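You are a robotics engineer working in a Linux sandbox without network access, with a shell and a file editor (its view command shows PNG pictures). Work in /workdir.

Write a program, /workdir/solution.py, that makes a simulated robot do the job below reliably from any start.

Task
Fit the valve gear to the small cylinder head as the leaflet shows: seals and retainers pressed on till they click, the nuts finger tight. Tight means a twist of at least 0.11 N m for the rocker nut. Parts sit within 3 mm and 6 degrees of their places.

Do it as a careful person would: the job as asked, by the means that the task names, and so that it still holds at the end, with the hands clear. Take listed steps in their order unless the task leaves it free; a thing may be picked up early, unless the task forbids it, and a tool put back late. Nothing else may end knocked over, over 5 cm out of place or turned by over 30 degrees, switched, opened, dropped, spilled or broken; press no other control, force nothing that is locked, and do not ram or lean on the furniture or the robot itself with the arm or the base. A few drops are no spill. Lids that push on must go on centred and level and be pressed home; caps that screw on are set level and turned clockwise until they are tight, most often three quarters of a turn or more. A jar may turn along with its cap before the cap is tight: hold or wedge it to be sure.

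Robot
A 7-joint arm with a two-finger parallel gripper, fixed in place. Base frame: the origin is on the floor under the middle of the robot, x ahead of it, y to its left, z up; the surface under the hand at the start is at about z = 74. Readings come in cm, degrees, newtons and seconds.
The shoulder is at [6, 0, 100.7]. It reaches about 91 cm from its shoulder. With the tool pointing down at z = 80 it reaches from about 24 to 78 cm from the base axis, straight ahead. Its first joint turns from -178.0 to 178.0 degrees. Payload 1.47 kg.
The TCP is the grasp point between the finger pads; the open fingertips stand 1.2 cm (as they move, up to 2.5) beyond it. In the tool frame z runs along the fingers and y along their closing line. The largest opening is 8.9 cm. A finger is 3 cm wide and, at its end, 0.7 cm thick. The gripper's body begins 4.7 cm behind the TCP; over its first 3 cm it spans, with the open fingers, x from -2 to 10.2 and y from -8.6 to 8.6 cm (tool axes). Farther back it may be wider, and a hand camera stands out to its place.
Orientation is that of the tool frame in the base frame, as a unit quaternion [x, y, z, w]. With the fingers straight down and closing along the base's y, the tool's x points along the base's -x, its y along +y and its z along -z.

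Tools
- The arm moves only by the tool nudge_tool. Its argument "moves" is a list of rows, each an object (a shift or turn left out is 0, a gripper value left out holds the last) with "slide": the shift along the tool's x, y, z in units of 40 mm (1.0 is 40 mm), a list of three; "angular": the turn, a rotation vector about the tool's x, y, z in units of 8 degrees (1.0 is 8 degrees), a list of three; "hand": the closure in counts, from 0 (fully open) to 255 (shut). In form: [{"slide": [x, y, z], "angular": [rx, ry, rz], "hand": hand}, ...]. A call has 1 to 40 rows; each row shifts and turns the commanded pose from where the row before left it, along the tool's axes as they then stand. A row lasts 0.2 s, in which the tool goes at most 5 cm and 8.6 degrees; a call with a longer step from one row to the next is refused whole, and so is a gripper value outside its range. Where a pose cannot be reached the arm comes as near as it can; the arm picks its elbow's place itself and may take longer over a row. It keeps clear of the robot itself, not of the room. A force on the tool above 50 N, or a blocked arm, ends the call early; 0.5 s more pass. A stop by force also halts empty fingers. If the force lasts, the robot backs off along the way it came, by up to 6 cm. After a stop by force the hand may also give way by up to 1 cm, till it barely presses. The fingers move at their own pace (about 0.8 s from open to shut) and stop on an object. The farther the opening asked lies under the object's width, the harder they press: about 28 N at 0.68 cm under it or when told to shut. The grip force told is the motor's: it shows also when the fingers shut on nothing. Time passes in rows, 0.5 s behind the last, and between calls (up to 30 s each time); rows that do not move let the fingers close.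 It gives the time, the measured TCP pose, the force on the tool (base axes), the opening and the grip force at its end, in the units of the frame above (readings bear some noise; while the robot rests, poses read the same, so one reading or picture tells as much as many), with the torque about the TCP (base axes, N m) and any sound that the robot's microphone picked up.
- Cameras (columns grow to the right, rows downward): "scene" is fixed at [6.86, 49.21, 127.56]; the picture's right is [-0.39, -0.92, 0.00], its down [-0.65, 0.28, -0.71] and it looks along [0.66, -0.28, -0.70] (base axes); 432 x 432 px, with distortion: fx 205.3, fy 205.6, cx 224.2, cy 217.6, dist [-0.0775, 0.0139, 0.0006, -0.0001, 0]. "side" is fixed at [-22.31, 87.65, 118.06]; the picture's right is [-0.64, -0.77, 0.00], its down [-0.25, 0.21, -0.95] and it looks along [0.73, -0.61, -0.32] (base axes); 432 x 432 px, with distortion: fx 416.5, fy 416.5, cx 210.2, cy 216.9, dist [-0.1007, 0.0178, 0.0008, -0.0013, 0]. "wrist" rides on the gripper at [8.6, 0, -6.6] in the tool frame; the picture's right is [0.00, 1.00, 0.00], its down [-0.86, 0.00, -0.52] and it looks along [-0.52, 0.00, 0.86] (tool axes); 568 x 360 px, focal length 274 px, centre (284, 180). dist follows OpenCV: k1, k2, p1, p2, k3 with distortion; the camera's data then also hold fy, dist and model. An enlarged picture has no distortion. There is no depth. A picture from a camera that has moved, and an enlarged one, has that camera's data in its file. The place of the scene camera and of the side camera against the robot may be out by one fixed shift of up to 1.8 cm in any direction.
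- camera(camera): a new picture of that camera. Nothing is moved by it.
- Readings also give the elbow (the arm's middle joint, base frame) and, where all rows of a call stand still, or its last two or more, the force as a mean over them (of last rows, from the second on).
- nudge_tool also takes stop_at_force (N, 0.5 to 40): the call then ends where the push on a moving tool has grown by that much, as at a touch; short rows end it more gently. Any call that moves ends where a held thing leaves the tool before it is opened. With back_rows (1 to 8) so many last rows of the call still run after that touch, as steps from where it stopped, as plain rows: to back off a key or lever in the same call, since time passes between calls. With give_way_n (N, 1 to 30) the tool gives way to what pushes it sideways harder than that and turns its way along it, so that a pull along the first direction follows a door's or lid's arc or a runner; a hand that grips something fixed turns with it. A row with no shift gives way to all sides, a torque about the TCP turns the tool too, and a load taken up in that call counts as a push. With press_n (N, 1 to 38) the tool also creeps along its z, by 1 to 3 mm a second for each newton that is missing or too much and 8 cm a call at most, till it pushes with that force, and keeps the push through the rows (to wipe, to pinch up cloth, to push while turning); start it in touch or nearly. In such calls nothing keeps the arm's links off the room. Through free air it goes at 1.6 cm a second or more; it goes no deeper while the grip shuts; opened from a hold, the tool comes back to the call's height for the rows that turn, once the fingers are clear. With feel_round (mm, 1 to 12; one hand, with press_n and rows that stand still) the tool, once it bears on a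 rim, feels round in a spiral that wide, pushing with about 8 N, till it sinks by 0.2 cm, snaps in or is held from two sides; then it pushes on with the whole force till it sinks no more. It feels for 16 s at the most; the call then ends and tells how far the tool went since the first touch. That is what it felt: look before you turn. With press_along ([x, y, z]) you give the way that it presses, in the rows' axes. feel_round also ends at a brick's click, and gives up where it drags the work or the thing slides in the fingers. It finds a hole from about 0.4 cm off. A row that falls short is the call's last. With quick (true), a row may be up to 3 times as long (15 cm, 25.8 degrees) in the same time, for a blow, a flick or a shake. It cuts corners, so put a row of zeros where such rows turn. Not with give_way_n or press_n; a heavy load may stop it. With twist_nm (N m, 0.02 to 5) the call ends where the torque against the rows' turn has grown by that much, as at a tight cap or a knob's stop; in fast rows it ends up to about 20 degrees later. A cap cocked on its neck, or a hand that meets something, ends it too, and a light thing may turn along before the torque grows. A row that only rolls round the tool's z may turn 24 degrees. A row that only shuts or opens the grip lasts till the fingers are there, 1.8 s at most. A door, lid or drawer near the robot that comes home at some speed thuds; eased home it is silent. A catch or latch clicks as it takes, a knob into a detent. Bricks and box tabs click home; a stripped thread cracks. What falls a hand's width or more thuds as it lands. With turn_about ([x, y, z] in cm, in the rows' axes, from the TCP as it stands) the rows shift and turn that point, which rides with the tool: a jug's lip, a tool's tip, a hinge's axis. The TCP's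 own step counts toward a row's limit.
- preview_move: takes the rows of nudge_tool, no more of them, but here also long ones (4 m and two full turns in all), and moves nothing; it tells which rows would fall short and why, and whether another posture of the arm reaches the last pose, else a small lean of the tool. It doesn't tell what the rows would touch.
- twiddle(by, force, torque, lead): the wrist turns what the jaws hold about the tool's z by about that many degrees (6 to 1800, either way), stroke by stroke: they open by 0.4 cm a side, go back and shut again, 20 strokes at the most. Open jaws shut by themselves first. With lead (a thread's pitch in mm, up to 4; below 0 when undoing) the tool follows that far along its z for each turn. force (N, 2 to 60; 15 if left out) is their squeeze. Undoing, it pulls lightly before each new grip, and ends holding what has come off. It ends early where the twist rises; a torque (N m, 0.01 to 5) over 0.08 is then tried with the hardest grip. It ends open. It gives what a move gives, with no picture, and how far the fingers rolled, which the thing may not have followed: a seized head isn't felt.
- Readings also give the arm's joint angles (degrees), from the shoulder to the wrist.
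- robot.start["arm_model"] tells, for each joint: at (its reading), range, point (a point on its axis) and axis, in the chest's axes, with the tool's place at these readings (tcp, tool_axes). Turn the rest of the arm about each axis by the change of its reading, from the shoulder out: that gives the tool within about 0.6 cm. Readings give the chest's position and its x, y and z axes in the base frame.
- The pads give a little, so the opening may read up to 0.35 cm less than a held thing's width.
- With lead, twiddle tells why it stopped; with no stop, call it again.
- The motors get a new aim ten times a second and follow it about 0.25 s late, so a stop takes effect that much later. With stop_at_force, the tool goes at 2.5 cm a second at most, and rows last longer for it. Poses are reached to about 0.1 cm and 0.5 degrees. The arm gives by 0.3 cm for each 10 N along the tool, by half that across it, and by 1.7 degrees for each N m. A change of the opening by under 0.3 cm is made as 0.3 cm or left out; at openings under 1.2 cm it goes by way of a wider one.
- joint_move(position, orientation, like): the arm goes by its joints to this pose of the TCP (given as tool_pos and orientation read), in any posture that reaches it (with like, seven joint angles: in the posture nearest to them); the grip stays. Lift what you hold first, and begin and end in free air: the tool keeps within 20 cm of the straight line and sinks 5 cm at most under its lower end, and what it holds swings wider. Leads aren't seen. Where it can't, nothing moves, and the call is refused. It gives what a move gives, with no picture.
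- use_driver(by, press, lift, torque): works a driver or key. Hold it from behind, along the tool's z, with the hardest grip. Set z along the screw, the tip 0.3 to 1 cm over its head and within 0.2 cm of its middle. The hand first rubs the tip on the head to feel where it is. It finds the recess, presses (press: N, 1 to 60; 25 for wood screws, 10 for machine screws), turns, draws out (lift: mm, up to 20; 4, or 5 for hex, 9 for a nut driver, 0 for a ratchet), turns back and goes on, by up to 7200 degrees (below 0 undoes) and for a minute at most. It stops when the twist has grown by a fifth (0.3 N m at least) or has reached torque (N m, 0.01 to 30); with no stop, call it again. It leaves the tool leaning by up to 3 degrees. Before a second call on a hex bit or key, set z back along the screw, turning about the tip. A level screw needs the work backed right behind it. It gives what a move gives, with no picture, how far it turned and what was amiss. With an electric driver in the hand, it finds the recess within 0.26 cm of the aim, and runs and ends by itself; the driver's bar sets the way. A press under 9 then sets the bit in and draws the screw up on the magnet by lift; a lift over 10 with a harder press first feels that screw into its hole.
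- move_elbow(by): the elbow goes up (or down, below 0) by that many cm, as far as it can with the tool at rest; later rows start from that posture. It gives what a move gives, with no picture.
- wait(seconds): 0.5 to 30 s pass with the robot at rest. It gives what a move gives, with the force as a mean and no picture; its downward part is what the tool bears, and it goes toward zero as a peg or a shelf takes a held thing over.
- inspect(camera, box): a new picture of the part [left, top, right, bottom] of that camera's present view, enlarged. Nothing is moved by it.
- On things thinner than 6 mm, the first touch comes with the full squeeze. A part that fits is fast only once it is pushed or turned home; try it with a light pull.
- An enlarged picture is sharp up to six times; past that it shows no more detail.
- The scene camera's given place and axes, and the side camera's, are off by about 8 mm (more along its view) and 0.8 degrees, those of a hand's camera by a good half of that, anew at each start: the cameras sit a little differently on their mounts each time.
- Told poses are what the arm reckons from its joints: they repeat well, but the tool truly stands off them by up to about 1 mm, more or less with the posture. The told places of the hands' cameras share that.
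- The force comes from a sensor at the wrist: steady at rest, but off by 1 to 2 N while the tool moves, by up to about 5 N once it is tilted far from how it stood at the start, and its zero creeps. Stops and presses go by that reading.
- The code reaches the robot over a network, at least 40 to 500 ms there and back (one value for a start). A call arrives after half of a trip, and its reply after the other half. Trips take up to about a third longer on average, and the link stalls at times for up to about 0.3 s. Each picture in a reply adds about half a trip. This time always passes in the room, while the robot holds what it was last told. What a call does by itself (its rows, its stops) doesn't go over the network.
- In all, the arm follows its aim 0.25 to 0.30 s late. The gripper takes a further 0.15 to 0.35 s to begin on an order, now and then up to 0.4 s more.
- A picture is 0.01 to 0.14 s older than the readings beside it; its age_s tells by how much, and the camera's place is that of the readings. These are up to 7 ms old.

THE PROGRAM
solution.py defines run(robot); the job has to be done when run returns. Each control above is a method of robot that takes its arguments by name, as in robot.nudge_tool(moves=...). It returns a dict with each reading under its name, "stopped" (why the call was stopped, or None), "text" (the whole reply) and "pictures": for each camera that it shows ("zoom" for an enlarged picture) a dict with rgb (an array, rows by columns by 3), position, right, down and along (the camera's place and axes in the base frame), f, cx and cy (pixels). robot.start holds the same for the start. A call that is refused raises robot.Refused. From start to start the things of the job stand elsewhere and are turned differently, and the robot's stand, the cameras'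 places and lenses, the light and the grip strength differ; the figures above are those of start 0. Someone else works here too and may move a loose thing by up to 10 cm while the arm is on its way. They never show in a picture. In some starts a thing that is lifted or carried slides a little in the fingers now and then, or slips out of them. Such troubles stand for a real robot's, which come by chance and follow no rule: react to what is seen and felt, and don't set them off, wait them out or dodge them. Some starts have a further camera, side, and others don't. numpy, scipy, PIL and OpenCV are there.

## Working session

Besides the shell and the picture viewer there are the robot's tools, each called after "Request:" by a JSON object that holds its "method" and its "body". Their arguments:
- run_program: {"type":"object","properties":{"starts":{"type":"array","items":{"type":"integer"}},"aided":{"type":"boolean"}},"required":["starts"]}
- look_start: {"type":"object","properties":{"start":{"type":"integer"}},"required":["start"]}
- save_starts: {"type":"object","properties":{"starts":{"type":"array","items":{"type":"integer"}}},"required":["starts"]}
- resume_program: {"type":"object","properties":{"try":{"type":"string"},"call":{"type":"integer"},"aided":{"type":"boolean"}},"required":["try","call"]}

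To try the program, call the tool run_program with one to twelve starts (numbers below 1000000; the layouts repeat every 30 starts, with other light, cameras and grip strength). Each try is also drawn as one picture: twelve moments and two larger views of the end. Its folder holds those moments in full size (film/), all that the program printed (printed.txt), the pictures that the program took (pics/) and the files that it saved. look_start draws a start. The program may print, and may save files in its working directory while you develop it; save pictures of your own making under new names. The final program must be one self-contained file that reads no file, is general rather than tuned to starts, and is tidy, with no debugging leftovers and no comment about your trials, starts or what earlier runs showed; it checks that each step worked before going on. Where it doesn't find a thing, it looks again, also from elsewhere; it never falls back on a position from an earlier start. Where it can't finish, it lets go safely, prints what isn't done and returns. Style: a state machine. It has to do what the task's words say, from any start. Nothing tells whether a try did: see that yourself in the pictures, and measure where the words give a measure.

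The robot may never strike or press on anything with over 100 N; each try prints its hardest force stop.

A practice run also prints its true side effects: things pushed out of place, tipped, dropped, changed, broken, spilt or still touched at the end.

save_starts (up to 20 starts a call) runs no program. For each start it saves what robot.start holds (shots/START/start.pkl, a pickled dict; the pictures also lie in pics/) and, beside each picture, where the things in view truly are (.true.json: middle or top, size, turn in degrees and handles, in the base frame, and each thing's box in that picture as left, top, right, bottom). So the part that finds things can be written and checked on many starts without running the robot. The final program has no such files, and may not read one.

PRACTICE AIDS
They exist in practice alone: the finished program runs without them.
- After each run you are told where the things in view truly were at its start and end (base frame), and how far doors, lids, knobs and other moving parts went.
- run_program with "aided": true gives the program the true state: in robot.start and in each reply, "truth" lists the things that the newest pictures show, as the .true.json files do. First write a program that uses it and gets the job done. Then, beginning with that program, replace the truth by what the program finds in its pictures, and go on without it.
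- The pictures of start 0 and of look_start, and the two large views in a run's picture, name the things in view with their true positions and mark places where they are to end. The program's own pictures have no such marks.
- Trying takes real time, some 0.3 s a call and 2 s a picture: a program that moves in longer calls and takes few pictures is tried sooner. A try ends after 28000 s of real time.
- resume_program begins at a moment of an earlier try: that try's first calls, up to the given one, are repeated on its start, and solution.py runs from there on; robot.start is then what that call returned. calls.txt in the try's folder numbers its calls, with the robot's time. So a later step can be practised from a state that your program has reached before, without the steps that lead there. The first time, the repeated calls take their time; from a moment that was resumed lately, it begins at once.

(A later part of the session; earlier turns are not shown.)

```bash
cd /workdir && cat src/m3_parts.py src/m4_scene.py
```

```text
# ---------------------------------------------------------------------------------------------
# The parts, and fitting their shapes to outlines in pictures
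# ---------------------------------------------------------------------------------------------

@dataclass(eq=False)
class Grip:
    """A way to hold a resting part: the jaws' line as an angle in the part's level frame.

    If it `turns`, the part can be righted about that line; on `curved` sides the pads must reach below its middle.
    """
    angle: float
    width: float
    offset: float = 0.0
    turns: bool = True
    curved: bool = False


@dataclass(eq=False)
class Stance:
    """A way to rest on a level surface; the look of the part repeats every `period` degrees of yaw.

    Turned by `swing` degrees and let go, the part falls into a stance that is nearer to upright.
    """
    name: str
    axes: np.ndarray
    period: float
    grips: list
    swing: float = 0.0


@dataclass
class Seat:
    """Where a part goes, in the head's frame: its post's x and tip, and the height of its lower end.

    It `waits` that much higher until it is pressed or screwed home. The fingertips hold it `lift` above its
    lower end and, `gap` apart, bear on its top face.
    """
    x: float
    tip: float
    z: float
    lift: float
    gap: float
    waits: float = 0.0
    clicks: bool = False

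    @property
    def hover(self):
        """How high above its place the part is brought in."""
        return STUD_TIP + 3.0 - self.z


@dataclass(eq=False)
class Kind:
    """A sort of part. Its frame lies at the lower end of its bore, z up as it is to be fitted.

    `rims` are the radii of the round edges on its top face. A mark is (points, other points, their
    normal, whether the two look different); with `by_hue`, light and shade don't count for that.
    A shape with hollows is also given as convex `pieces`.
    """
    name: str
    colour: str
    hull: np.ndarray
    stances: list
    seat: Seat = None
    rims: tuple = ()
    marks: tuple = ()
    pieces: tuple = ()
    by_hue: bool = False
    reversible: bool = False

    @property
    def height(self):
        return self.hull[:, 2].max()

    def nearest_stance(self, axes):
        """The stance into which a part with this orientation falls; from a balance it falls upright."""
        up = axes[2] if self is ROCKER else [-flat(axes[2]), 0, abs(axes[2, 2]) if self.reversible else axes[2, 2]]
        return max(self.stances, key=lambda stance: stance.axes[2] @ up + 0.05 * (stance.name == "up"))


UPRIGHT, LYING, INVERTED = np.eye(3), turn([0, 90, 0]), turn([180, 0, 0])


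def all_round(width, step=15):
    return [Grip(angle, width) for angle in range(0, 180, step)]


def seal(colour):
    return Kind(colour + " seal", colour, np.r_[ring(0.77, (0, 0.85)), ring(0.7, 1.35)],
                [Stance("up", UPRIGHT, 0, all_round(1.55)), Stance("down", INVERTED, 0, all_round(1.55), 85),
                 Stance("side", LYING, 360, [Grip(90, 1.55, curved=True), Grip(0, 1.35, turns=False)], 72)],
                Seat(STEM_X, STEM_TIP, 1.05, lift=0.15, gap=0.92, waits=0.12, clicks=True),
                rims=(0.71, 0.33),
                marks=[(ring(0.6, 1.35, 12), ring(0.45, 1.35, 12), UP, False),
                       (ring(0.66, 0, 12), ring(0.45, 0, 12), -UP, True)]
                + [([0.77 * side + 0.65 * UP], [0.77 * side + z * UP], side, z < 0.5)
                   for side in ring(1.0, 0, 12) for z in (0.3, 1.05)])


def rocker():
    def bar(*sections):
        return np.concatenate([box([x], (-half, half), (low, high)) for x, half, low, high in sections])

    pieces = (ring(1.05, (0, 1.6)), bar((0.7, 0.72, 0.2, 1.57), (3.03, 0.63, 0.42, 1.48)),
              bar((-0.7, 0.72, 0.3, 1.57), (-2.2, 0.68, 0.43, 1.53), (-4.37, 0.61, 0.62, 1.22)),
              bar((-3.25, 0.58, 0.23, 0.7), (-4.35, 0.58, 0.27, 0.7)))
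    level = [Grip(90, 2.15, turns=False), Grip(0, 7.4, -0.67)]
    faces = [(1.4 * UP, UP), (0.3 * UP, -UP)] + [(0.9 * UP + 0.65 * heading(a), heading(a)) for a in (90, -90)]
    return Kind("rocker arm", "red", np.concatenate(pieces),
                [Stance("up", UPRIGHT, 360, level), Stance("down", INVERTED, 360, level, 85)]
                + [Stance("side", turn([side, 0, 0]), 360, [Grip(90, 1.6, turns=False), level[1]], 75)
                   for side in (90, -90)],
                Seat(STUD_X, STUD_TIP, 5.25, lift=0.3, gap=1.2),
                rims=(1.06, 0.45), pieces=pieces, by_hue=True,
                marks=[([spot + [1.6, 0, 0]], [spot + [x, 0, 0]], normal, x > 0 and normal is UP)
                       for spot, normal in faces for x in (2.55, -3.85)])


GREEN_SEAL, YELLOW_SEAL, ROCKER = seal("green"), seal("yellow"), rocker()
SPRING = Kind("spring", "dark", np.r_[ring(1.27, (0.2, 4.2)), ring(1.0, (0, 4.4))],
              [Stance("up", UPRIGHT, 0, all_round(2.6)),
               Stance("side", LYING, 180, [Grip(90, 2.6, curved=True), Grip(0, 4.4, turns=False)], 82)],
              Seat(STEM_X, STEM_TIP, 0.05, lift=2.0, gap=1.2), reversible=True)
RETAINER = Kind("retainer", "yellow", np.r_[ring(0.9, 0), ring(1.33, (0.7, 0.9))],
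                [Stance("up", UPRIGHT, 0, all_round(2.7)), Stance("down", INVERTED, 0, all_round(2.7), 90)],
                Seat(STEM_X, STEM_TIP, 4.15, lift=0.2, gap=1.2, waits=0.12, clicks=True),
                rims=(1.33, 0.58), by_hue=True,
                marks=[(ring(0.78, z, 12), ring(0.46, z, 12), normal, z > 0) for z, normal in ((0.9, UP), (0, -UP))])
NUT = Kind("nut", "dark", ring(0.91, (0, 2.0), 6, 30),
           [Stance("up", UPRIGHT, 60, all_round(1.6, 60)),
            Stance("side", LYING, 180, [Grip(90, 1.85, curved=True), Grip(0, 2.0, turns=False)], 74)],
           Seat(STUD_X, STUD_TIP, 6.85, lift=0.5, gap=1.2, waits=0.75),
           rims=(0.4,), reversible=True,
           marks=[(ring(0.62, z, 6), ring(0.2, z, 6), normal, True) for z, normal in ((2.0, UP), (0, -UP))]
           + [([0.8 * side + z * UP], [0.8 * side + UP], side, False) for side in ring(1.0, 0, 6) for z in (0.3, 1.7)])
KINDS = (GREEN_SEAL, YELLOW_SEAL, SPRING, RETAINER, ROCKER, NUT)
TRAY = Kind("tray", "", box((-9.15, 9.15), (-11.25, 11.25), (0.0, 1.05)), [Stance("up", UPRIGHT, 180, [])])
LEAFLET = Kind("leaflet", "", np.r_[box((0, 26), (-21.1, 21.1), [0]), box([12.6], (-21.1, 21.1), [27])],
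               [Stance("up", UPRIGHT, 180, [])])


@dataclass(eq=False)
class Part:
    """A thing at rest, `sure` once seen whole from close by; `frame` is level, on its support under its bore's middle."""
    kind: Kind
    stance: Stance
    frame: Pose
    misfit: float = 0.0
    sure: bool = False
    tries: int = 0

    @property
    def pose(self):
        axes = self.stance.axes
        middle = axes @ UP * self.kind.height / 2
        return self.frame @ Pose(-middle * [1, 1, 0] - UP * (self.kind.hull @ axes[2]).min(), axes)

    @property
    def hull(self):
        return self.pose.out(self.kind.hull)

    @property
    def middle(self):
        return self.pose.out(UP * self.kind.height / 2)

    def at(self, frame):
        return Part(self.kind, self.stance, frame, self.misfit, self.sure, self.tries)

    def distance(self, other):
        """How far apart two parts are, end for end or not; infinite if their colours differ."""
        mine, theirs = (part.hull.min(axis=0) + part.hull.max(axis=0) for part in (self, other))
        return flat(mine - theirs) / 2 if self.kind.colour == other.kind.colour else np.inf


def colour_masks(rgb, bench_colour):
    """Which pixels have which colour, judged against the bench's so that light and cast drop out."""
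    logs = np.log(cv2.GaussianBlur(rgb.astype(np.float32), (0, 0), 0.9) + 6) - np.log(bench_colour + 6)
    red, blue, light = logs[..., 0] - logs[..., 1], logs[..., 2] - logs[..., 1], logs.mean(axis=2)
    masks = {"green": (red < -0.28) & (blue < -0.12),
             "yellow": (red > 0.2) & (red < 0.75) & (blue < np.interp(light, (0.3, 0.7), (-0.33, -0.1))),
             "red": (red > 0.55) & (blue > -0.33),
             "blue": (blue > 0.38) & (red < 0.1),
             "white": (np.abs(red - 0.27) < 0.1) & (np.abs(blue - 0.07) < 0.09) & (light > -0.3),
             "bench": np.hypot(red, blue) < 0.13}
    seam = ndimage.binary_dilation(masks["blue"], disc(7)) & ndimage.binary_dilation(masks["bench"], disc(7))
    masks["dark"] = ((blue > np.interp(light, (-0.9, -0.3), (0.06, 0.165))) & (blue < 0.36) & (light < 0.3)
                     & (red > np.interp(light, (-1.2, -0.7), (-0.2, 0.08))) & (red < 0.36) & ~(seam & (red < 0.08)))
    return masks


def paint(view, hulls, margin=0.0):
    """The mask of a view's pixels that convex bodies cover, widened by a margin."""
    mask, camera = np.zeros(view.size[::-1], np.uint8), view.camera()
    for hull in hulls:
        depths = camera.within(hull)[:, 2] - 3.0
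        ahead, behind = np.flatnonzero(depths > 0), np.flatnonzero(depths <= 0)
        cuts = [hull[a] + (hull[b] - hull[a]) * depths[a] / (depths[a] - depths[b]) for a in ahead for b in behind]
        if len(ahead):
            pixels = view.project([*hull[ahead], *cuts], camera)
            corners = cv2.convexHull(pixels.astype(np.float32)).round().astype(np.int32)
            cv2.fillConvexPoly(mask, corners, 1)
            if margin:
                cv2.polylines(mask, [corners], True, 1, max(1, round(2 * margin * view.f / (3.0 + depths.max()))))
    return mask > 0


DIRECTIONS = ring(1.0, 0, 36)[:, :2]
CLOSE_SCALE = 18.0


class Outline:
    """How far a patch of a picture reaches in each direction, and where it may go on unseen."""

    def __init__(self, view, patch, hidden):
        edge = np.concatenate(cv2.findContours(patch.astype(np.uint8), cv2.RETR_EXTERNAL, cv2.CHAIN_APPROX_NONE)[0])
        edge = edge[:, 0]
        reach = edge @ DIRECTIONS.T
        cut = cv2.dilate(hidden.astype(np.uint8), disc(5), borderValue=1)[edge[:, 1], edge[:, 0]] > 0
        self.view, self.patch, self.hidden = view, patch, hidden
        self.middle = (edge.min(axis=0) + edge.max(axis=0)) / 2
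        self.reach = reach.max(axis=0) + 0.3
        self.whole = reach[cut].max(axis=0, initial=-np.inf) < self.reach - 1.3
        self.camera = view.camera()

    def misfit(self, hull):
        """By how many cm a body's outline overshoots this one in each direction."""
        over = (self.view.project(hull, self.camera) @ DIRECTIONS.T).max(axis=0) - self.reach
        return np.where(self.whole, over, np.minimum(over, 0)) * self.camera.within(hull[0])[2] / self.view.f

    def matches(self, hull):
        return np.abs(self.misfit(hull)).max() < 0.35


def fit_part(part, outlines, give=0.03):
    """The part moved so that it matches the outlines; its height may change by about `give`."""
    shape = part.frame.within(part.hull)

    def frame(x):
        return Pose.level(*(part.frame.p + x[:3]), part.frame.yaw + 20 * x[3] * bool(part.stance.period))

    def misfit(x):
        hull = frame(x).out(shape)
        return np.concatenate([outline.misfit(hull) for outline in outlines] + [x * [0.005, 0.005, 0.1 / give, 0.005]])

    fit = least_squares(misfit, np.zeros(4), loss="soft_l1", f_scale=0.08, ftol=1e-3, xtol=1e-3, max_nfev=25)
    fitted = part.at(frame(fit.x))
    fitted.sure = any(one.view.scale(part.frame.p) > CLOSE_SCALE and one.whole.mean() > 0.75 for one in outlines)
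    fitted.misfit = float(np.sqrt(np.sum(fit.fun ** 2) / max(sum(outline.whole.sum() for outline in outlines), 1)))
    return fitted


def wrong_marks(part, view):
    """The share of the part's visible marks that a view contradicts."""
    pose, votes = part.pose, []
    sight = view.camera().p - part.middle
    for points, others, normal, differs in part.kind.marks:
        points, others = pose.out(points), pose.out(others)
        if pose.R @ normal @ sight > 0.7 * norm(sight) and view.shows(np.r_[points, others]).all():
            change = view.sample(view.logs, points) - view.sample(view.logs, others)
            contrast = np.ptp(change, axis=1) / 2 if part.kind.by_hue else np.abs(change).max(axis=1)
            votes.append(abs(np.clip(contrast / 0.25 - 0.4, 0, 1).mean() - differs))
    return float(np.mean(votes)) if votes else 0.25


def wrong_area(part, outline):
    """The share of a part's area by which its pieces and a patch differ."""
    if not part.kind.pieces:
        return 0.0
    shape = paint(outline.view, [part.pose.out(piece) for piece in part.kind.pieces])
    return ((shape ^ outline.patch) & ~outline.hidden).sum() / max(shape.sum(), 1)


def find_top(view, pose, kind, reach):
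    """The pose shifted sideways so that the rims of the top face lie on a view's edges, and how strong these are."""
    step = 0.025
    span, edge = round(reach / step), round(max(kind.rims) / step) + 4
    half = (span + edge + 0.5) * step
    top = pose.shifted(pose.R[:, 2] * kind.height)
    patch = view.sample(view.logs, level_grid(top, (step / 2 - half, half), (step / 2 - half, half), step))
    slopes = np.gradient(cv2.GaussianBlur(patch, (0, 0), 1.0), step, axis=(0, 1))
    score = np.zeros((2 * span + 1, 2 * span + 1))
    for radius, (x, y, _) in itertools.product(kind.rims, ring(1.0, 0, 48)):
        i, j = edge + round(radius * x / step), edge + round(radius * y / step)
        window = np.s_[i:i + len(score), j:j + len(score)]
        score += np.sqrt(np.abs(slopes[0][window] * x + slopes[1][window] * y).max(axis=2)) / 48 / len(kind.rims)
    peak = np.array(np.unravel_index(cv2.GaussianBlur(score, (0, 0), 1.0).argmax(), score.shape))
    return pose.shifted(pose.R[:, :2] @ (peak - span) * step), float(score.max() / np.median(score))


def recognise(outline, kinds, support):
    """The part of one of these kinds that explains an outline best; `support` gives a ray's foot."""
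    view, fits = outline.view, []
    for kind in kinds:
        for stance in kind.stances:
            foot = support(view, outline.middle, kind, stance)
            for yaw in np.arange(0, max(stance.period, 1), 30 if stance.period <= 60 else 60):
                fits.append(fit_part(Part(kind, stance, Pose.level(*foot, yaw)), [outline]))
    least = min(part.misfit for part in fits)
    return min((part for part in fits if part.misfit < least + 0.15),
               key=lambda part: part.misfit + 0.2 * wrong_marks(part, view) + 0.5 * wrong_area(part, outline))


# ---------------------------------------------------------------------------------------------
# What stands on the bench
# ---------------------------------------------------------------------------------------------

TRAY_FLOOR, TRAY_RIM, PEG_SEAT, PEG_TOP = BENCH_Z + np.array([0.8, 1.05, 1.27, 2.2])
PEG_RADII = {"blue": 0.9, "white": 0.45}
PEGS = {"blue": [(0.0, y, 0) for y in (-8.1, -2.7, 2.7, 8.1)], "white": [(5.2, y, 0) for y in (-8.1, -2.7, 2.7, 8.1)]}
BENCH_DEPTH = 56.0
HEAD_BODY = box((-5.9, 5.9), (-12.7, 12.7), (-6.6, 0.0))
HEAD_FOOT = box((-6.2, 6.2), (-13.0, 13.0), (-6.6, -5.6))


def patches(mask, least):
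    """The connected patches of a mask that have at least so many pixels."""
    count, labels, stats, _ = cv2.connectedComponentsWithStats(mask.astype(np.uint8))
    return [labels == i for i in range(1, count) if stats[i, cv2.CC_STAT_AREA] >= least]


def tidy(mask, speck, gap):
    """A mask without its specks and with its gaps closed; both sizes in pixels."""
    mask = cv2.morphologyEx(mask.astype(np.uint8), cv2.MORPH_OPEN, disc(speck))
    return ndimage.binary_fill_holes(cv2.morphologyEx(mask, cv2.MORPH_CLOSE, disc(gap), borderValue=0) | mask)


def plugged(mask, most):
    """A mask with its holes of up to so many pixels filled, so that a thin ring doesn't pass for specks."""
    _, labels, stats, _ = cv2.connectedComponentsWithStats(1 - cv2.dilate(mask.astype(np.uint8), disc(5)))
    holes = (stats[:, cv2.CC_STAT_AREA] <= most)[labels] & (labels > 0)
    return mask | ndimage.binary_dilation(holes, disc(7))


def trimmed(patch, thickness):
    """A patch without the spurs that shadows add to it; its corners stay."""
    core = cv2.morphologyEx(patch.astype(np.uint8), cv2.MORPH_OPEN, disc(thickness))
    body = patch & (cv2.dilate(core, disc(0.42 * thickness)) > 0)
    return body if body.sum() > 0.88 * patch.sum() else patch


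class Scene:
    def __init__(self, head, view):
        self.head = head
        self.bench = Pose.level(*head.p[:2], BENCH_Z, head.yaw)
        around = view.sample(view.rgb, level_grid(self.bench, (-16, 16), (-50, 50), 1.0)).reshape(-1, 3)
        self.bench_colour = np.median(around[around[:, 1] > np.maximum(1.15 * around[:, 0], 0.9 * around[:, 2])], 0)
        self.front, self.sides = -20.0, (-60.0, 60.0)
        self.trays, self.leaflet, self.parts, self.load = {}, None, [], None
        self.stacks, self.misses = [[] for _ in STATIONS], []

    def head_hulls(self):
        hulls = [HEAD_BODY, HEAD_FOOT]
        for y, stack in zip(STATIONS, self.stacks):
            hulls += [ring(0.95, (0, 2.5), 12, centre=(STEM_X, y)), ring(0.3, (0, STEM_TIP), 8, centre=(STEM_X, y)),
                      ring(1.3, (0, 5.2), 12, centre=(STUD_X, y)), ring(0.4, (0, STUD_TIP), 8, centre=(STUD_X, y))]
            hulls += [kind.hull + [kind.seat.x, y, kind.seat.z] for kind in stack]
        return [self.head.out(hull) for hull in hulls]

    def hidden(self, view):
        """The pixels in which no part on the bench can be made out."""
        top = self.bench.out(box((self.front + 0.1, self.front + BENCH_DEPTH), self.sides, [0]))
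        bodies = self.head_hulls() + [view.tool.out(box(*ranges)) for ranges in finger_boxes(view.width)]
        bodies += [self.leaflet.hull] if self.leaflet else []
        load = [] if self.load is None else [view.tool.out(self.load)]
        return ~paint(view, [top]) | paint(view, bodies, 0.15) | paint(view, load, 0.6)

    def tray_under(self, point, margin=0.0):
        inside = [tray for tray in self.trays.values()
                  if (np.abs(tray.frame.within(point))[:2] < TRAY.hull[-1, :2] + margin).all()]
        return inside[0] if inside else None

    def pegs(self, colour):
        return self.trays[colour].frame.out(PEGS[colour]) if colour in self.trays else np.zeros((0, 3))

    def foot(self, view, pixel, kind, stance):
        """Where a thing whose middle is seen at a pixel stands."""
        lift = np.ptp(kind.hull @ stance.axes[2]) / 2
        point = view.on_level(pixel, PEG_SEAT + lift)
        if kind is RETAINER and any(flat(point - peg) < 0.8 for peg in self.pegs("blue")):
            return point - lift * UP
        point = view.on_level(pixel, TRAY_FLOOR + lift)
        return (point if self.tray_under(point) else view.on_level(pixel, BENCH_Z + lift)) - lift * UP

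    def on_rim(self, part):
        """Whether a part may be propped on a tray's rim or pins."""
        hull = part.hull
        if any(self.tray_under(point, 0.15) for point in hull) and not all(self.tray_under(p, -0.5) for p in hull):
            return True
        outline = cv2.convexHull(hull[:, :2].astype(np.float32))
        return any(cv2.pointPolygonTest(outline, pin[:2].tolist(), True) > -0.3 for pin in self.pegs("white"))

    def find_furniture(self, views):
        """Measures the bench's edges, the trays and the leaflet in whole pictures."""
        masks = [colour_masks(view.rgb, self.bench_colour) for view in views]
        grid = level_grid(self.bench, (-30, 10), (-75, 75), 0.1)
        green = np.max([view.sample(mask["bench"], grid) for view, mask in zip(views, masks)], axis=0) > 0.5
        rows, columns = np.flatnonzero(green.sum(axis=1) > 400), np.flatnonzero(green.sum(axis=0) > 60)
        if len(rows) and len(columns):
            self.front, self.sides = -30 + 0.1 * rows[0], (-75 + 0.1 * columns[0], -75 + 0.1 * columns[-1])
        self.trays, self.leaflet, found = {}, None, {}
        for view, mask in zip(views, masks):
            hidden = self.hidden(view)
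            for colour in ("blue", "white"):
                for patch in patches(tidy(mask[colour] & ~hidden, 3, 1), 150 * view.scale(self.bench.p) ** 2):
                    outline = Outline(view, patch, hidden)
                    spots = self.bench.within(view.on_level(np.argwhere(patch)[:, ::-1], BENCH_Z))
                    kind, middle = (LEAFLET if colour == "white" and spots[:, 0].min() > 4 else TRAY), spots.mean(0)
                    if kind is LEAFLET:
                        outline.whole &= DIRECTIONS @ view.camera().R[:, :2].T @ -self.bench.R[:, 0] > 0.3
                    fit = fit_part(Part(kind, kind.stances[0], self.bench.shifted(self.bench.R @ middle)), [outline])
                    if outline.whole.mean() > 0.2:
                        found.setdefault("leaflet" if kind is LEAFLET else colour, []).append((fit, outline))
        for name, fits in found.items():
            first = min(fits, key=lambda fit: fit[0].misfit - fit[1].whole.mean())[0]
            thing = fit_part(first, [outline for part, outline in fits if flat(part.frame.p - first.frame.p) < 3])
            if name == "leaflet":
                self.leaflet = thing
            else:
                self.trays[name] = thing

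    def trays_moved(self, view):
        """Whether a view contradicts the known places of the trays."""
        masks = colour_masks(view.rgb, self.bench_colour)
        hulls = [tray.hull for tray in self.trays.values()]
        wrong = masks["bench"] & paint(view, hulls) | (masks["blue"] | masks["white"]) & ~paint(view, hulls)
        wrong &= ~self.hidden(view) & ~paint(view, [part.hull for part in self.parts], 0.5)
        scale = view.scale(view.on_level(view.size / 2, BENCH_Z))
        return tidy(wrong, 0.9 * scale, 1).sum() > 6 * scale ** 2

    def detect(self, view):
        """The loose parts in a view, each with its outline."""
        masks, hidden = colour_masks(view.rgb, self.bench_colour), self.hidden(view)
        scale, found = view.scale(view.on_level(view.size / 2, BENCH_Z)), []
        coloured = np.any([masks[colour] for colour in ("yellow", "red", "green", "white", "bench")], axis=0)
        masks["dark"] |= plugged(masks["dark"] & ~hidden, 5 * scale ** 2) & ~ndimage.binary_dilation(coloured, disc(7))
        for colour in ("yellow", "red", "green", "dark"):
            kinds = [kind for kind in KINDS if kind.colour == colour]
            mask = tidy(masks[colour] & ~hidden, 3 + 2 * (scale > 35), (0.55 if colour == "dark" else 0.35) * scale)
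            for patch in patches(mask, 0.9 * scale ** 2):
                patch = trimmed(patch, 1.1 * scale) if colour == "dark" and scale > CLOSE_SCALE else patch
                for part, outline in self.explain(view, patch, hidden, kinds):
                    shape = paint(view, [part.hull])
                    if (shape & patch).sum() > 0.45 * shape.sum():
                        found.append((part, outline))
            hidden = hidden | paint(view, [part.hull for part, _ in found if part.kind in kinds], 0.05)
        return found

    def explain(self, view, patch, hidden, kinds):
        """Reads a patch as one part or, if that fits badly, as two that touch."""
        outline = Outline(view, patch, hidden)
        if outline.whole.mean() < 0.35:
            return []
        best = [(recognise(outline, kinds, self.foot), outline)]
        if best[0][0].misfit < 0.25:
            return best
        pixels = np.argwhere(patch)
        along = (pixels - pixels.mean(axis=0)) @ np.linalg.eigh(np.cov(pixels.T))[1][:, 1]
        for share in (25, 37, 50, 63, 75):
            half = np.zeros_like(patch)
            half[tuple(pixels[along < np.percentile(along, share)].T)] = True
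            outlines = [Outline(view, one, hidden | patch & ~one) for one in (half, patch & ~half)]
            pair = [(recognise(outline, kinds, self.foot), outline) for outline in outlines]
            apart = pair[0][0].distance(pair[1][0]) > 0.4 * sum(part.stance.grips[0].width for part, _ in pair)
            if apart and sum(part.misfit + 0.1 for part, _ in pair) < sum(part.misfit + 0.1 for part, _ in best):
                best = pair
        return best

    def update(self, view):
        """Brings the list of loose parts in line with a view; gives what the view shows."""
        found, hidden = self.detect(view), self.hidden(view)
        for known in list(self.parts):
            same = [(part, outline) for part, outline in found if part.distance(known) < 1.4]
            if same and same[0][1].whole.mean() < 0.75 and known.misfit < 0.15 and same[0][1].matches(known.hull):
                found[found.index(same[0])] = known, same[0][1]
            elif same:
                same[0][0].tries = known.tries
            if same or (view.shows(known.hull).all() and view.sample(hidden, known.hull).mean() < 0.2):
                self.parts.remove(known)
        self.parts += [part for part, _ in found]
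        return found

    def measure(self, view, part):
        """A coloured part fitted to the patch that a view shows in its place, or None."""
        scale, fingers = view.scale(part.middle), [view.tool.out(box(*ranges)) for ranges in finger_boxes(view.width)]
        mask = tidy(colour_masks(view.rgb, self.bench_colour)[part.kind.colour], 3, 0.35 * scale)
        patch = mask & paint(view, [part.hull], 1.5)
        if patch.sum() < 0.3 * paint(view, [part.hull]).sum():
            return None
        return fit_part(part, [Outline(view, patch, paint(view, fingers, 0.15))])
```

```bash
cd /workdir && cat src/m5_plan.py
```

```text
# ---------------------------------------------------------------------------------------------
# Planning grasps and ways that keep clear of everything
# ---------------------------------------------------------------------------------------------

HOVER = 9.0
SPARE_OPENING, LEAST_SPARE = 1.3, 0.7
PAD_CLEARANCE = 0.13
LEAST_TILT, MOST_TILT = -35, 55
EASY_MARGIN, LEAST_MARGIN = 16.0, 4.0
MOST_SPIN = 155.0
CELL, CELLS = 0.2, 600
BALL = np.r_[ring(1.0, 0, 8), ring(0.7, -0.7, 8), [-UP]]


def lattice(xs, ys, zs, step):
    """Points that fill a box."""
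    return box(*(np.linspace(a, b, int(abs(b - a) / step) + 2) for a, b in (xs, ys, zs)))


@functools.cache
def finger_points(width):
    return np.concatenate([lattice(*ranges, 0.45) for ranges in finger_boxes(width)])


@functools.cache
def body_points(width):
    """The fingers' links, the gripper's body, its camera and the wrist in the tool frame."""
    knuckle = (width / 2 + 1.6, tip_reach(width) - 4.6)
    elbow = np.interp(width, (2.2, OPEN), (6.1, 8.6)), np.interp(width, (2.2, OPEN), (-4.5, -6.9))
    links = [box((-1.3, 1.3), (-y, y), [z]) for y, z in np.linspace(knuckle, elbow, 5)]
    bodies = (((-2.2, 2.2), (-5.1, 5.1), (-8.0, -4.7)), ((-5.3, 3.6), (-5.1, 5.1), (-15.5, -8.0)),
              ((8.0, 10.4), (-1.2, 1.2), (-9.4, -7.0)), ((3.0, 9.0), (-1.2, 1.2), (-12.5, -9.4)))
    return np.concatenate(links + [lattice(*ranges, 2.0) for ranges in bodies] + [ring(5.5, (-16, -20, -24), 16)])


def hand_points(width):
    return np.r_[finger_points(round(width, 1))[::5], body_points(round(width, 1))]


def looking(point, distance, yaw, tilt):
    """The tool's pose from which the hand camera sees a point well above the fingers."""
    axes = hand_axes(yaw, tilt)
    sight = axes @ CAMERA_MOUNT.R @ turn([12, 0, 0])[:, 2]
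    return Pose(point - distance * sight - axes @ CAMERA_MOUNT.p, axes)


@dataclass
class Grasp:
    """The tool's pose round a part; `held` is the part's pose in the tool frame."""
    part: Part
    width: float
    opening: float
    yaw: float
    tilt: float
    pose: Pose
    held: Pose

    @property
    def load(self):
        return self.held.out(self.part.kind.hull)

    def raise_by(self, height):
        self.pose = self.pose.shifted(height * UP)
        self.held = self.held.shifted(-height * self.pose.R[2])

    def landing(self, pose):
        """The part as it should come to rest on the bench when it is let go at a pose of the tool."""
        kind, placed = self.part.kind, pose @ self.held
        stance = kind.nearest_stance(placed.R)
        frame = Pose.level(*placed.out(UP * kind.height / 2)[:2], BENCH_Z, bearing(placed.R @ stance.axes[0]))
        return Part(kind, stance, frame, misfit=np.inf)


@dataclass(frozen=True)
class Style:
    """How a grasp may depart from the proper one. A `loose` one, which only moves a part, may be higher up.

    It may also be `aside` of the part's middle, or `skew`, so that the part turns into line as the jaws shut.
    """
    loose: bool = False
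    aside: float = 0.0
    skew: float = 0.0
    spare: float = SPARE_OPENING

    def suits(self, part, grip):
        if grip.width > 3:
            return self.loose and not self.skew and abs(self.aside) < 1
        return abs(self.aside) < 1 or part.kind is ROCKER


LOOSE_STYLES = sorted((Style(True, side * aside, way * skew, spare) for aside in (0, 0.9, 2.2) for skew in (0, 20, 40)
                       for side in (1, -1)[:1 + bool(aside)] for way in (1, -1)[:1 + bool(skew)]
                       for spare in (SPARE_OPENING, LEAST_SPARE)),
                      key=lambda style: style.aside ** 2 + abs(style.skew) / 20 - 4 * style.spare)


def grasp_of(part, grip, yaw, tilt, style):
    """A grasp, and by how much it could be raised and still hold.

    The part's middle lies just within the pads, whose lowest corner stays above its support.
    """
    height = part.middle[2] - part.frame.p[2] - (part.kind.seat.lift if part.stance.name == "up" else PAD_CLEARANCE)
    sine, cosine = abs(np.sin(np.radians(tilt))), np.cos(np.radians(tilt))
    depth = max(0.15, (height - 1.55 * sine) / cosine)
    across = -np.sign(tilt) * (1.55 - (height - depth * cosine) / sine) if tilt else 0.0
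    axes = hand_axes(yaw, tilt)
    middle = part.middle + grip.offset * heading(part.frame.yaw + grip.angle) + style.aside * heading(yaw)
    pose = Pose(middle - axes @ [across, 0, tip_reach(grip.width) - depth], axes)
    skew = np.radians(abs(style.skew))
    span = min(grip.width / np.cos(skew) + (3.1 + 2 * abs(style.aside)) * np.tan(skew), np.ptp(part.hull @ axes[:, 1]))
    aligned = part.at(part.frame @ Pose.level(0, 0, 0, style.skew))
    grasp = Grasp(part, grip.width, min(max(span, grip.width) + style.spare, OPEN), yaw, tilt, pose,
                  pose.inverse() @ aligned.pose)
    return grasp, max(0.0, depth - 0.25 if grip.curved else depth + np.ptp(part.hull[:, 2]) / 2 - 0.45)


@dataclass
class Plan:
    """A grasp and, unless the part goes onto the head, the pose and the tilt in which to let go of it."""
    grasp: Grasp
    release: Pose = None
    tilt: float = 0.0


def seated(grasp, head, station):
    """The tool's pose in which the grasped part sits in its place."""
    part = grasp.part
    axes = hand_axes(head.yaw + (grasp.yaw - part.frame.yaw if part.kind is ROCKER else 0.0))
    return Pose(head.out([part.kind.seat.x, STATIONS[station], part.kind.seat.z]) - axes @ grasp.held.p, axes)


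def obstacles(scene, moving):
    """Bodies that stand for everything but the part `moving`; each counts as a column up to its top."""
    hulls = scene.head_hulls() + [scene.bench.out(box((scene.front + 59, 90), (-90, 90), [70]))]
    for colour, tray in scene.trays.items():
        x, y = TRAY.hull[-1, :2]
        rims = [((-x, x), (s * y, s * (y - 0.4))) for s in (1, -1)] + [((s * x, s * (x - 0.4)), (-y, y)) for s in (1, -1)]
        level = Pose.level(*tray.frame.p[:2], 0.0, tray.frame.yaw)
        hulls += [level.out(box((-x, x), (-y, y), [TRAY_FLOOR]))] + [level.out(box(*r, [TRAY_RIM])) for r in rims]
        hulls += [ring(PEG_RADII[colour], PEG_TOP, 12, centre=peg[:2]) for peg in scene.pegs(colour)
                  if not (moving and flat(peg - moving.frame.p) < 0.7)]
    if scene.leaflet:
        depth, half, (lean, _, height) = LEAFLET.hull[:, 0].max(), LEAFLET.hull[:, 1].max(), LEAFLET.hull[-1]
        hulls += [scene.leaflet.frame.out(box((lean * share - 0.3, depth), (-half, half), [height * (share + 0.05)]))
                  for share in np.arange(0, 1, 0.05)]
    for part in scene.parts:
        if part is not moving:
            hulls.append(part.hull + UP * (part.kind is not RETAINER and scene.on_rim(part)))
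            if part.kind.colour == "dark" and not part.sure:
                hulls.append(part.frame.out(SPRING.hull))
    return hulls


class Planner:
    """Plans on a relief of the bench; while that is unknown, all of it counts as high as the leaflet."""

    def __init__(self, model, scene=None, moving=None):
        self.model, self.scene = model, scene
        relief = np.full((2 * CELLS + 1,) * 2, BENCH_Z if scene else LEAFLET.height + BENCH_Z, np.float32)
        hulls = [ring(9.0, 108, centre=model.shoulder[:2])] + (obstacles(scene, moving) if scene else [])
        for hull in sorted(hulls, key=lambda hull: hull[:, 2].max()):
            corners = cv2.convexHull(np.rint(hull[:, :2] / CELL + CELLS).astype(np.int32))
            cv2.fillConvexPoly(relief, corners, float(hull[:, 2].max()))
        self.fine, self.wide = cv2.dilate(relief, disc(3)), cv2.dilate(relief, disc(13))

    @staticmethod
    def lookup(grid, points):
        cells = np.clip(np.rint(points[:, :2] / CELL).astype(int) + CELLS, 0, 2 * CELLS)
        return grid[cells[:, 1], cells[:, 0]]

    def headroom(self, points, relief):
        return float((points[:, 2] - self.lookup(relief, points)).min())

    def arm_headroom(self, joints, points=np.zeros((0, 3))):
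        """How far the forearm, and these points of the tool frame, stay above everything."""
        pose, links, _ = self.model.forward(joints)
        balls = [links[5] + (links[3] - links[5]) * share + 7 * BALL for share in (0.0, 0.25, 0.5)]
        return self.headroom(np.concatenate(balls + [pose.out(points)]), self.wide)

    def reaches(self, pose, margin=EASY_MARGIN, hover=HOVER):
        """Whether the arm can come down to a pose from above with its joints `margin` within their ranges."""
        if abs(wrap(pose.yaw - bearing(pose.p - self.model.shoulder))) > MOST_SPIN - margin:
            return False
        above = self.model.solve(pose.shifted(hover * UP), margin=margin)
        joints = None if above is None else self.model.solve(pose, above, margin)
        return joints is not None and self.arm_headroom(joints) > 0.5

    def fits(self, pose, width, opening, relief):
        """By how much the hand has to be raised so that it can open and shut at a pose."""
        widths = np.linspace(width, opening, int((opening - width) / 1.5) + 2).round(1)
        fingers = pose.out(np.concatenate([finger_points(width) for width in widths]))
        body = pose.out(np.r_[body_points(widths[0]), body_points(widths[-1])])
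        return max(0.0, 0.05 - self.headroom(fingers, relief), 0.5 - self.headroom(body, self.wide))

    def raised(self, joints, height):
        """The nearest posture with the tool at least at a height, drawn in if it can't be reached otherwise."""
        pose = self.model.forward(joints)[0]
        inward = -heading(bearing(pose.p - self.model.shoulder))
        for way in (0, 6, 12) if pose.p[2] < height else ():
            higher = self.model.solve(pose.shifted((height - pose.p[2]) * UP + way * inward), joints)
            if higher is not None:
                return higher
        return joints

    def stops(self, start, end, sag):
        """Postures on the way between two, so that the tool sinks by `sag` at most from one to the next."""
        places = np.array([self.model.forward(joints)[0].p for joints in np.linspace(start, end, 5)])
        bulge = np.linalg.norm(places - np.linspace(places[0], places[-1], 5), axis=1).max()
        if bulge < 4 * sag and places[:, 2].min() > places[[0, -1], 2].min() - sag:
            return [end]
        return self.stops(start, (start + end) / 2, sag) + self.stops((start + end) / 2, end, sag)

    def route(self, start, end, points, sag):
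        """Postures by way of which the arm takes these points of the tool from one posture to another, or None."""
        margin = min(2.5, self.arm_headroom(start, points) - 0.4, self.arm_headroom(end, points) - 0.4)
        for height in (0, 95, 100, 107, 114, 121):
            chain = (start, self.raised(start, height), self.raised(end, height), end)
            legs = [(a, b) for a, b in zip(chain, chain[1:]) if a is not b]
            if all(self.arm_headroom(joints, points) > margin
                   for a, b in legs for joints in np.linspace(a, b, int(np.abs(b - a).max() / 2.5) + 2)):
                return [stop for a, b in legs for stop in self.stops(a, b, sag)]
        return None

    def grasps(self, part, tilts, styles=(Style(),), turning=False):
        """Possible grasps that haven't failed yet, the best first."""
        facing = bearing(part.frame.p - self.model.shoulder) + 70 * part.tries
        for style, margin, tilt, relief in itertools.product(styles, (EASY_MARGIN, LEAST_MARGIN), tilts,
                                                             (self.wide, self.fine)):
            ways = [(grip, part.frame.yaw + grip.angle + side + style.skew) for grip in part.stance.grips
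                    for side in (90, -90) if (grip.turns if turning else style.suits(part, grip))]
            for grip, yaw in sorted(ways, key=lambda way: abs(wrap(way[1] - facing)) + 40 * way[0].width):
                grasp, slack = grasp_of(part, grip, yaw, tilt, style)
                higher = self.fits(grasp.pose, grasp.width, grasp.opening, relief)
                if higher <= slack * (style.loose and relief is self.fine):
                    grasp.raise_by(higher)
                    if not self.failed(grasp.pose) and self.reaches(grasp.pose, margin):
                        yield grasp

    def failed(self, pose):
        return any(norm(pose.p - miss.p) < 0.6 and norm(turn_between(pose.R, miss.R)) < 10 for miss in self.scene.misses)

    def fitting(self, part, station):
        """Grasps with which a part can go straight to a station."""
        for grasp in self.grasps(part, (0,)) if part.stance.name == "up" else ():
            if self.reaches(seated(grasp, self.scene.head, station), LEAST_MARGIN, part.kind.seat.hover):
                yield grasp

    def turning(self, part):
        """Grasps with which a part can be turned towards upright, each with the tilt to end in."""
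        ends = {tilt: tilt - np.sign(tilt) * part.stance.swing for tilt in (45, 50, 40, 55, -25, -20, -30, -35)}
        tilts = [tilt for tilt, end in ends.items() if end != tilt and LEAST_TILT <= end <= MOST_TILT]
        for grasp in self.grasps(part, tilts, turning=True):
            if part.kind.reversible or (hand_axes(0, ends[grasp.tilt]) @ grasp.held.R)[2, 2] > part.pose.R[2, 2] + 0.7:
                yield grasp, ends[grasp.tilt]

    def leads_on(self, part, station):
        """Whether a part that comes to rest about like this can be taken a step further."""
        variants = [part.at(part.frame @ Pose.level(0, 0, 0, spin)) for spin in (-15, 15)]
        return all(any(self.fitting(variant, station)) or any(self.turning(variant)) for variant in variants)

    def free_spots(self, near):
        """Places on the bench with room all round, the handiest first."""
        room = cv2.distanceTransform((self.fine < BENCH_Z + 0.1).astype(np.uint8), cv2.DIST_L2, 3) * CELL
        scene = self.scene
        spots = level_grid(scene.bench, (scene.front, 25), scene.sides, 2.0).reshape(-1, 3)
        x, y, _ = scene.bench.within(spots).T
        space = np.min([self.lookup(room, spots), x - scene.front - 2, y - scene.sides[0] - 4, scene.sides[1] - y - 4], 0)
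        reach = np.linalg.norm((spots - self.model.shoulder)[:, :2], axis=1)
        cost = np.linalg.norm(spots - near, axis=1) / 5 + np.maximum(abs(reach - 50) - 8, 0) - 2 * np.minimum(space, 9)
        chosen = []
        for index in np.argsort(cost):
            if space[index] > 5.5 and len(chosen) < 8 and all(flat(spots[index] - spot) > 6 for spot in chosen):
                chosen.append(spots[index])
        return chosen

    def has_room(self, grasp, pose):
        """Whether the hand can set its load on the bare bench at a pose, and open there."""
        return (self.lookup(self.wide, pose.out(grasp.load)).max() < BENCH_Z + 0.1
                and self.fits(pose, grasp.width, grasp.opening, self.wide) == 0)

    def release(self, grasp, tilt, spots, station):
        """A pose with this tilt in which to let go on a free spot, if possible so as to get on to a station; or None."""
        makeshift = None
        for spot, spin in itertools.product(spots, (0, 45, -45, 90, -90, 130, -130)):
            axes = hand_axes(bearing(spot - self.model.shoulder) + spin, tilt)
            lowest = min((grasp.load @ axes[2]).min(), (finger_points(round(grasp.width, 1)) @ axes[2]).min() - PAD_CLEARANCE)
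            middle = axes @ grasp.load.mean(axis=0)
            pose = Pose(spot - [middle[0], middle[1], lowest], axes)
            if self.has_room(grasp, pose) and self.reaches(pose):
                if station is None or self.leads_on(grasp.landing(pose), station):
                    return pose
                makeshift = pose
        return makeshift

    def plan(self, part, station):
        """How to fit a part at a station, else how to turn it upright, else how to move it into the open."""
        settled = station is not None and (part.kind is RETAINER or not self.scene.on_rim(part))
        for grasp in self.fitting(part, station) if settled else ():
            return Plan(grasp)
        spots = self.free_spots(part.frame.p)
        moves = ((grasp, grasp.tilt) for grasp in self.grasps(part, (0, 20, 35, -20, 10, 50), LOOSE_STYLES))
        for grasp, tilt in itertools.chain(self.turning(part) if settled else (), moves):
            release = self.release(grasp, tilt, spots, station)
            if release:
                return Plan(grasp, release, tilt)
        return None
```

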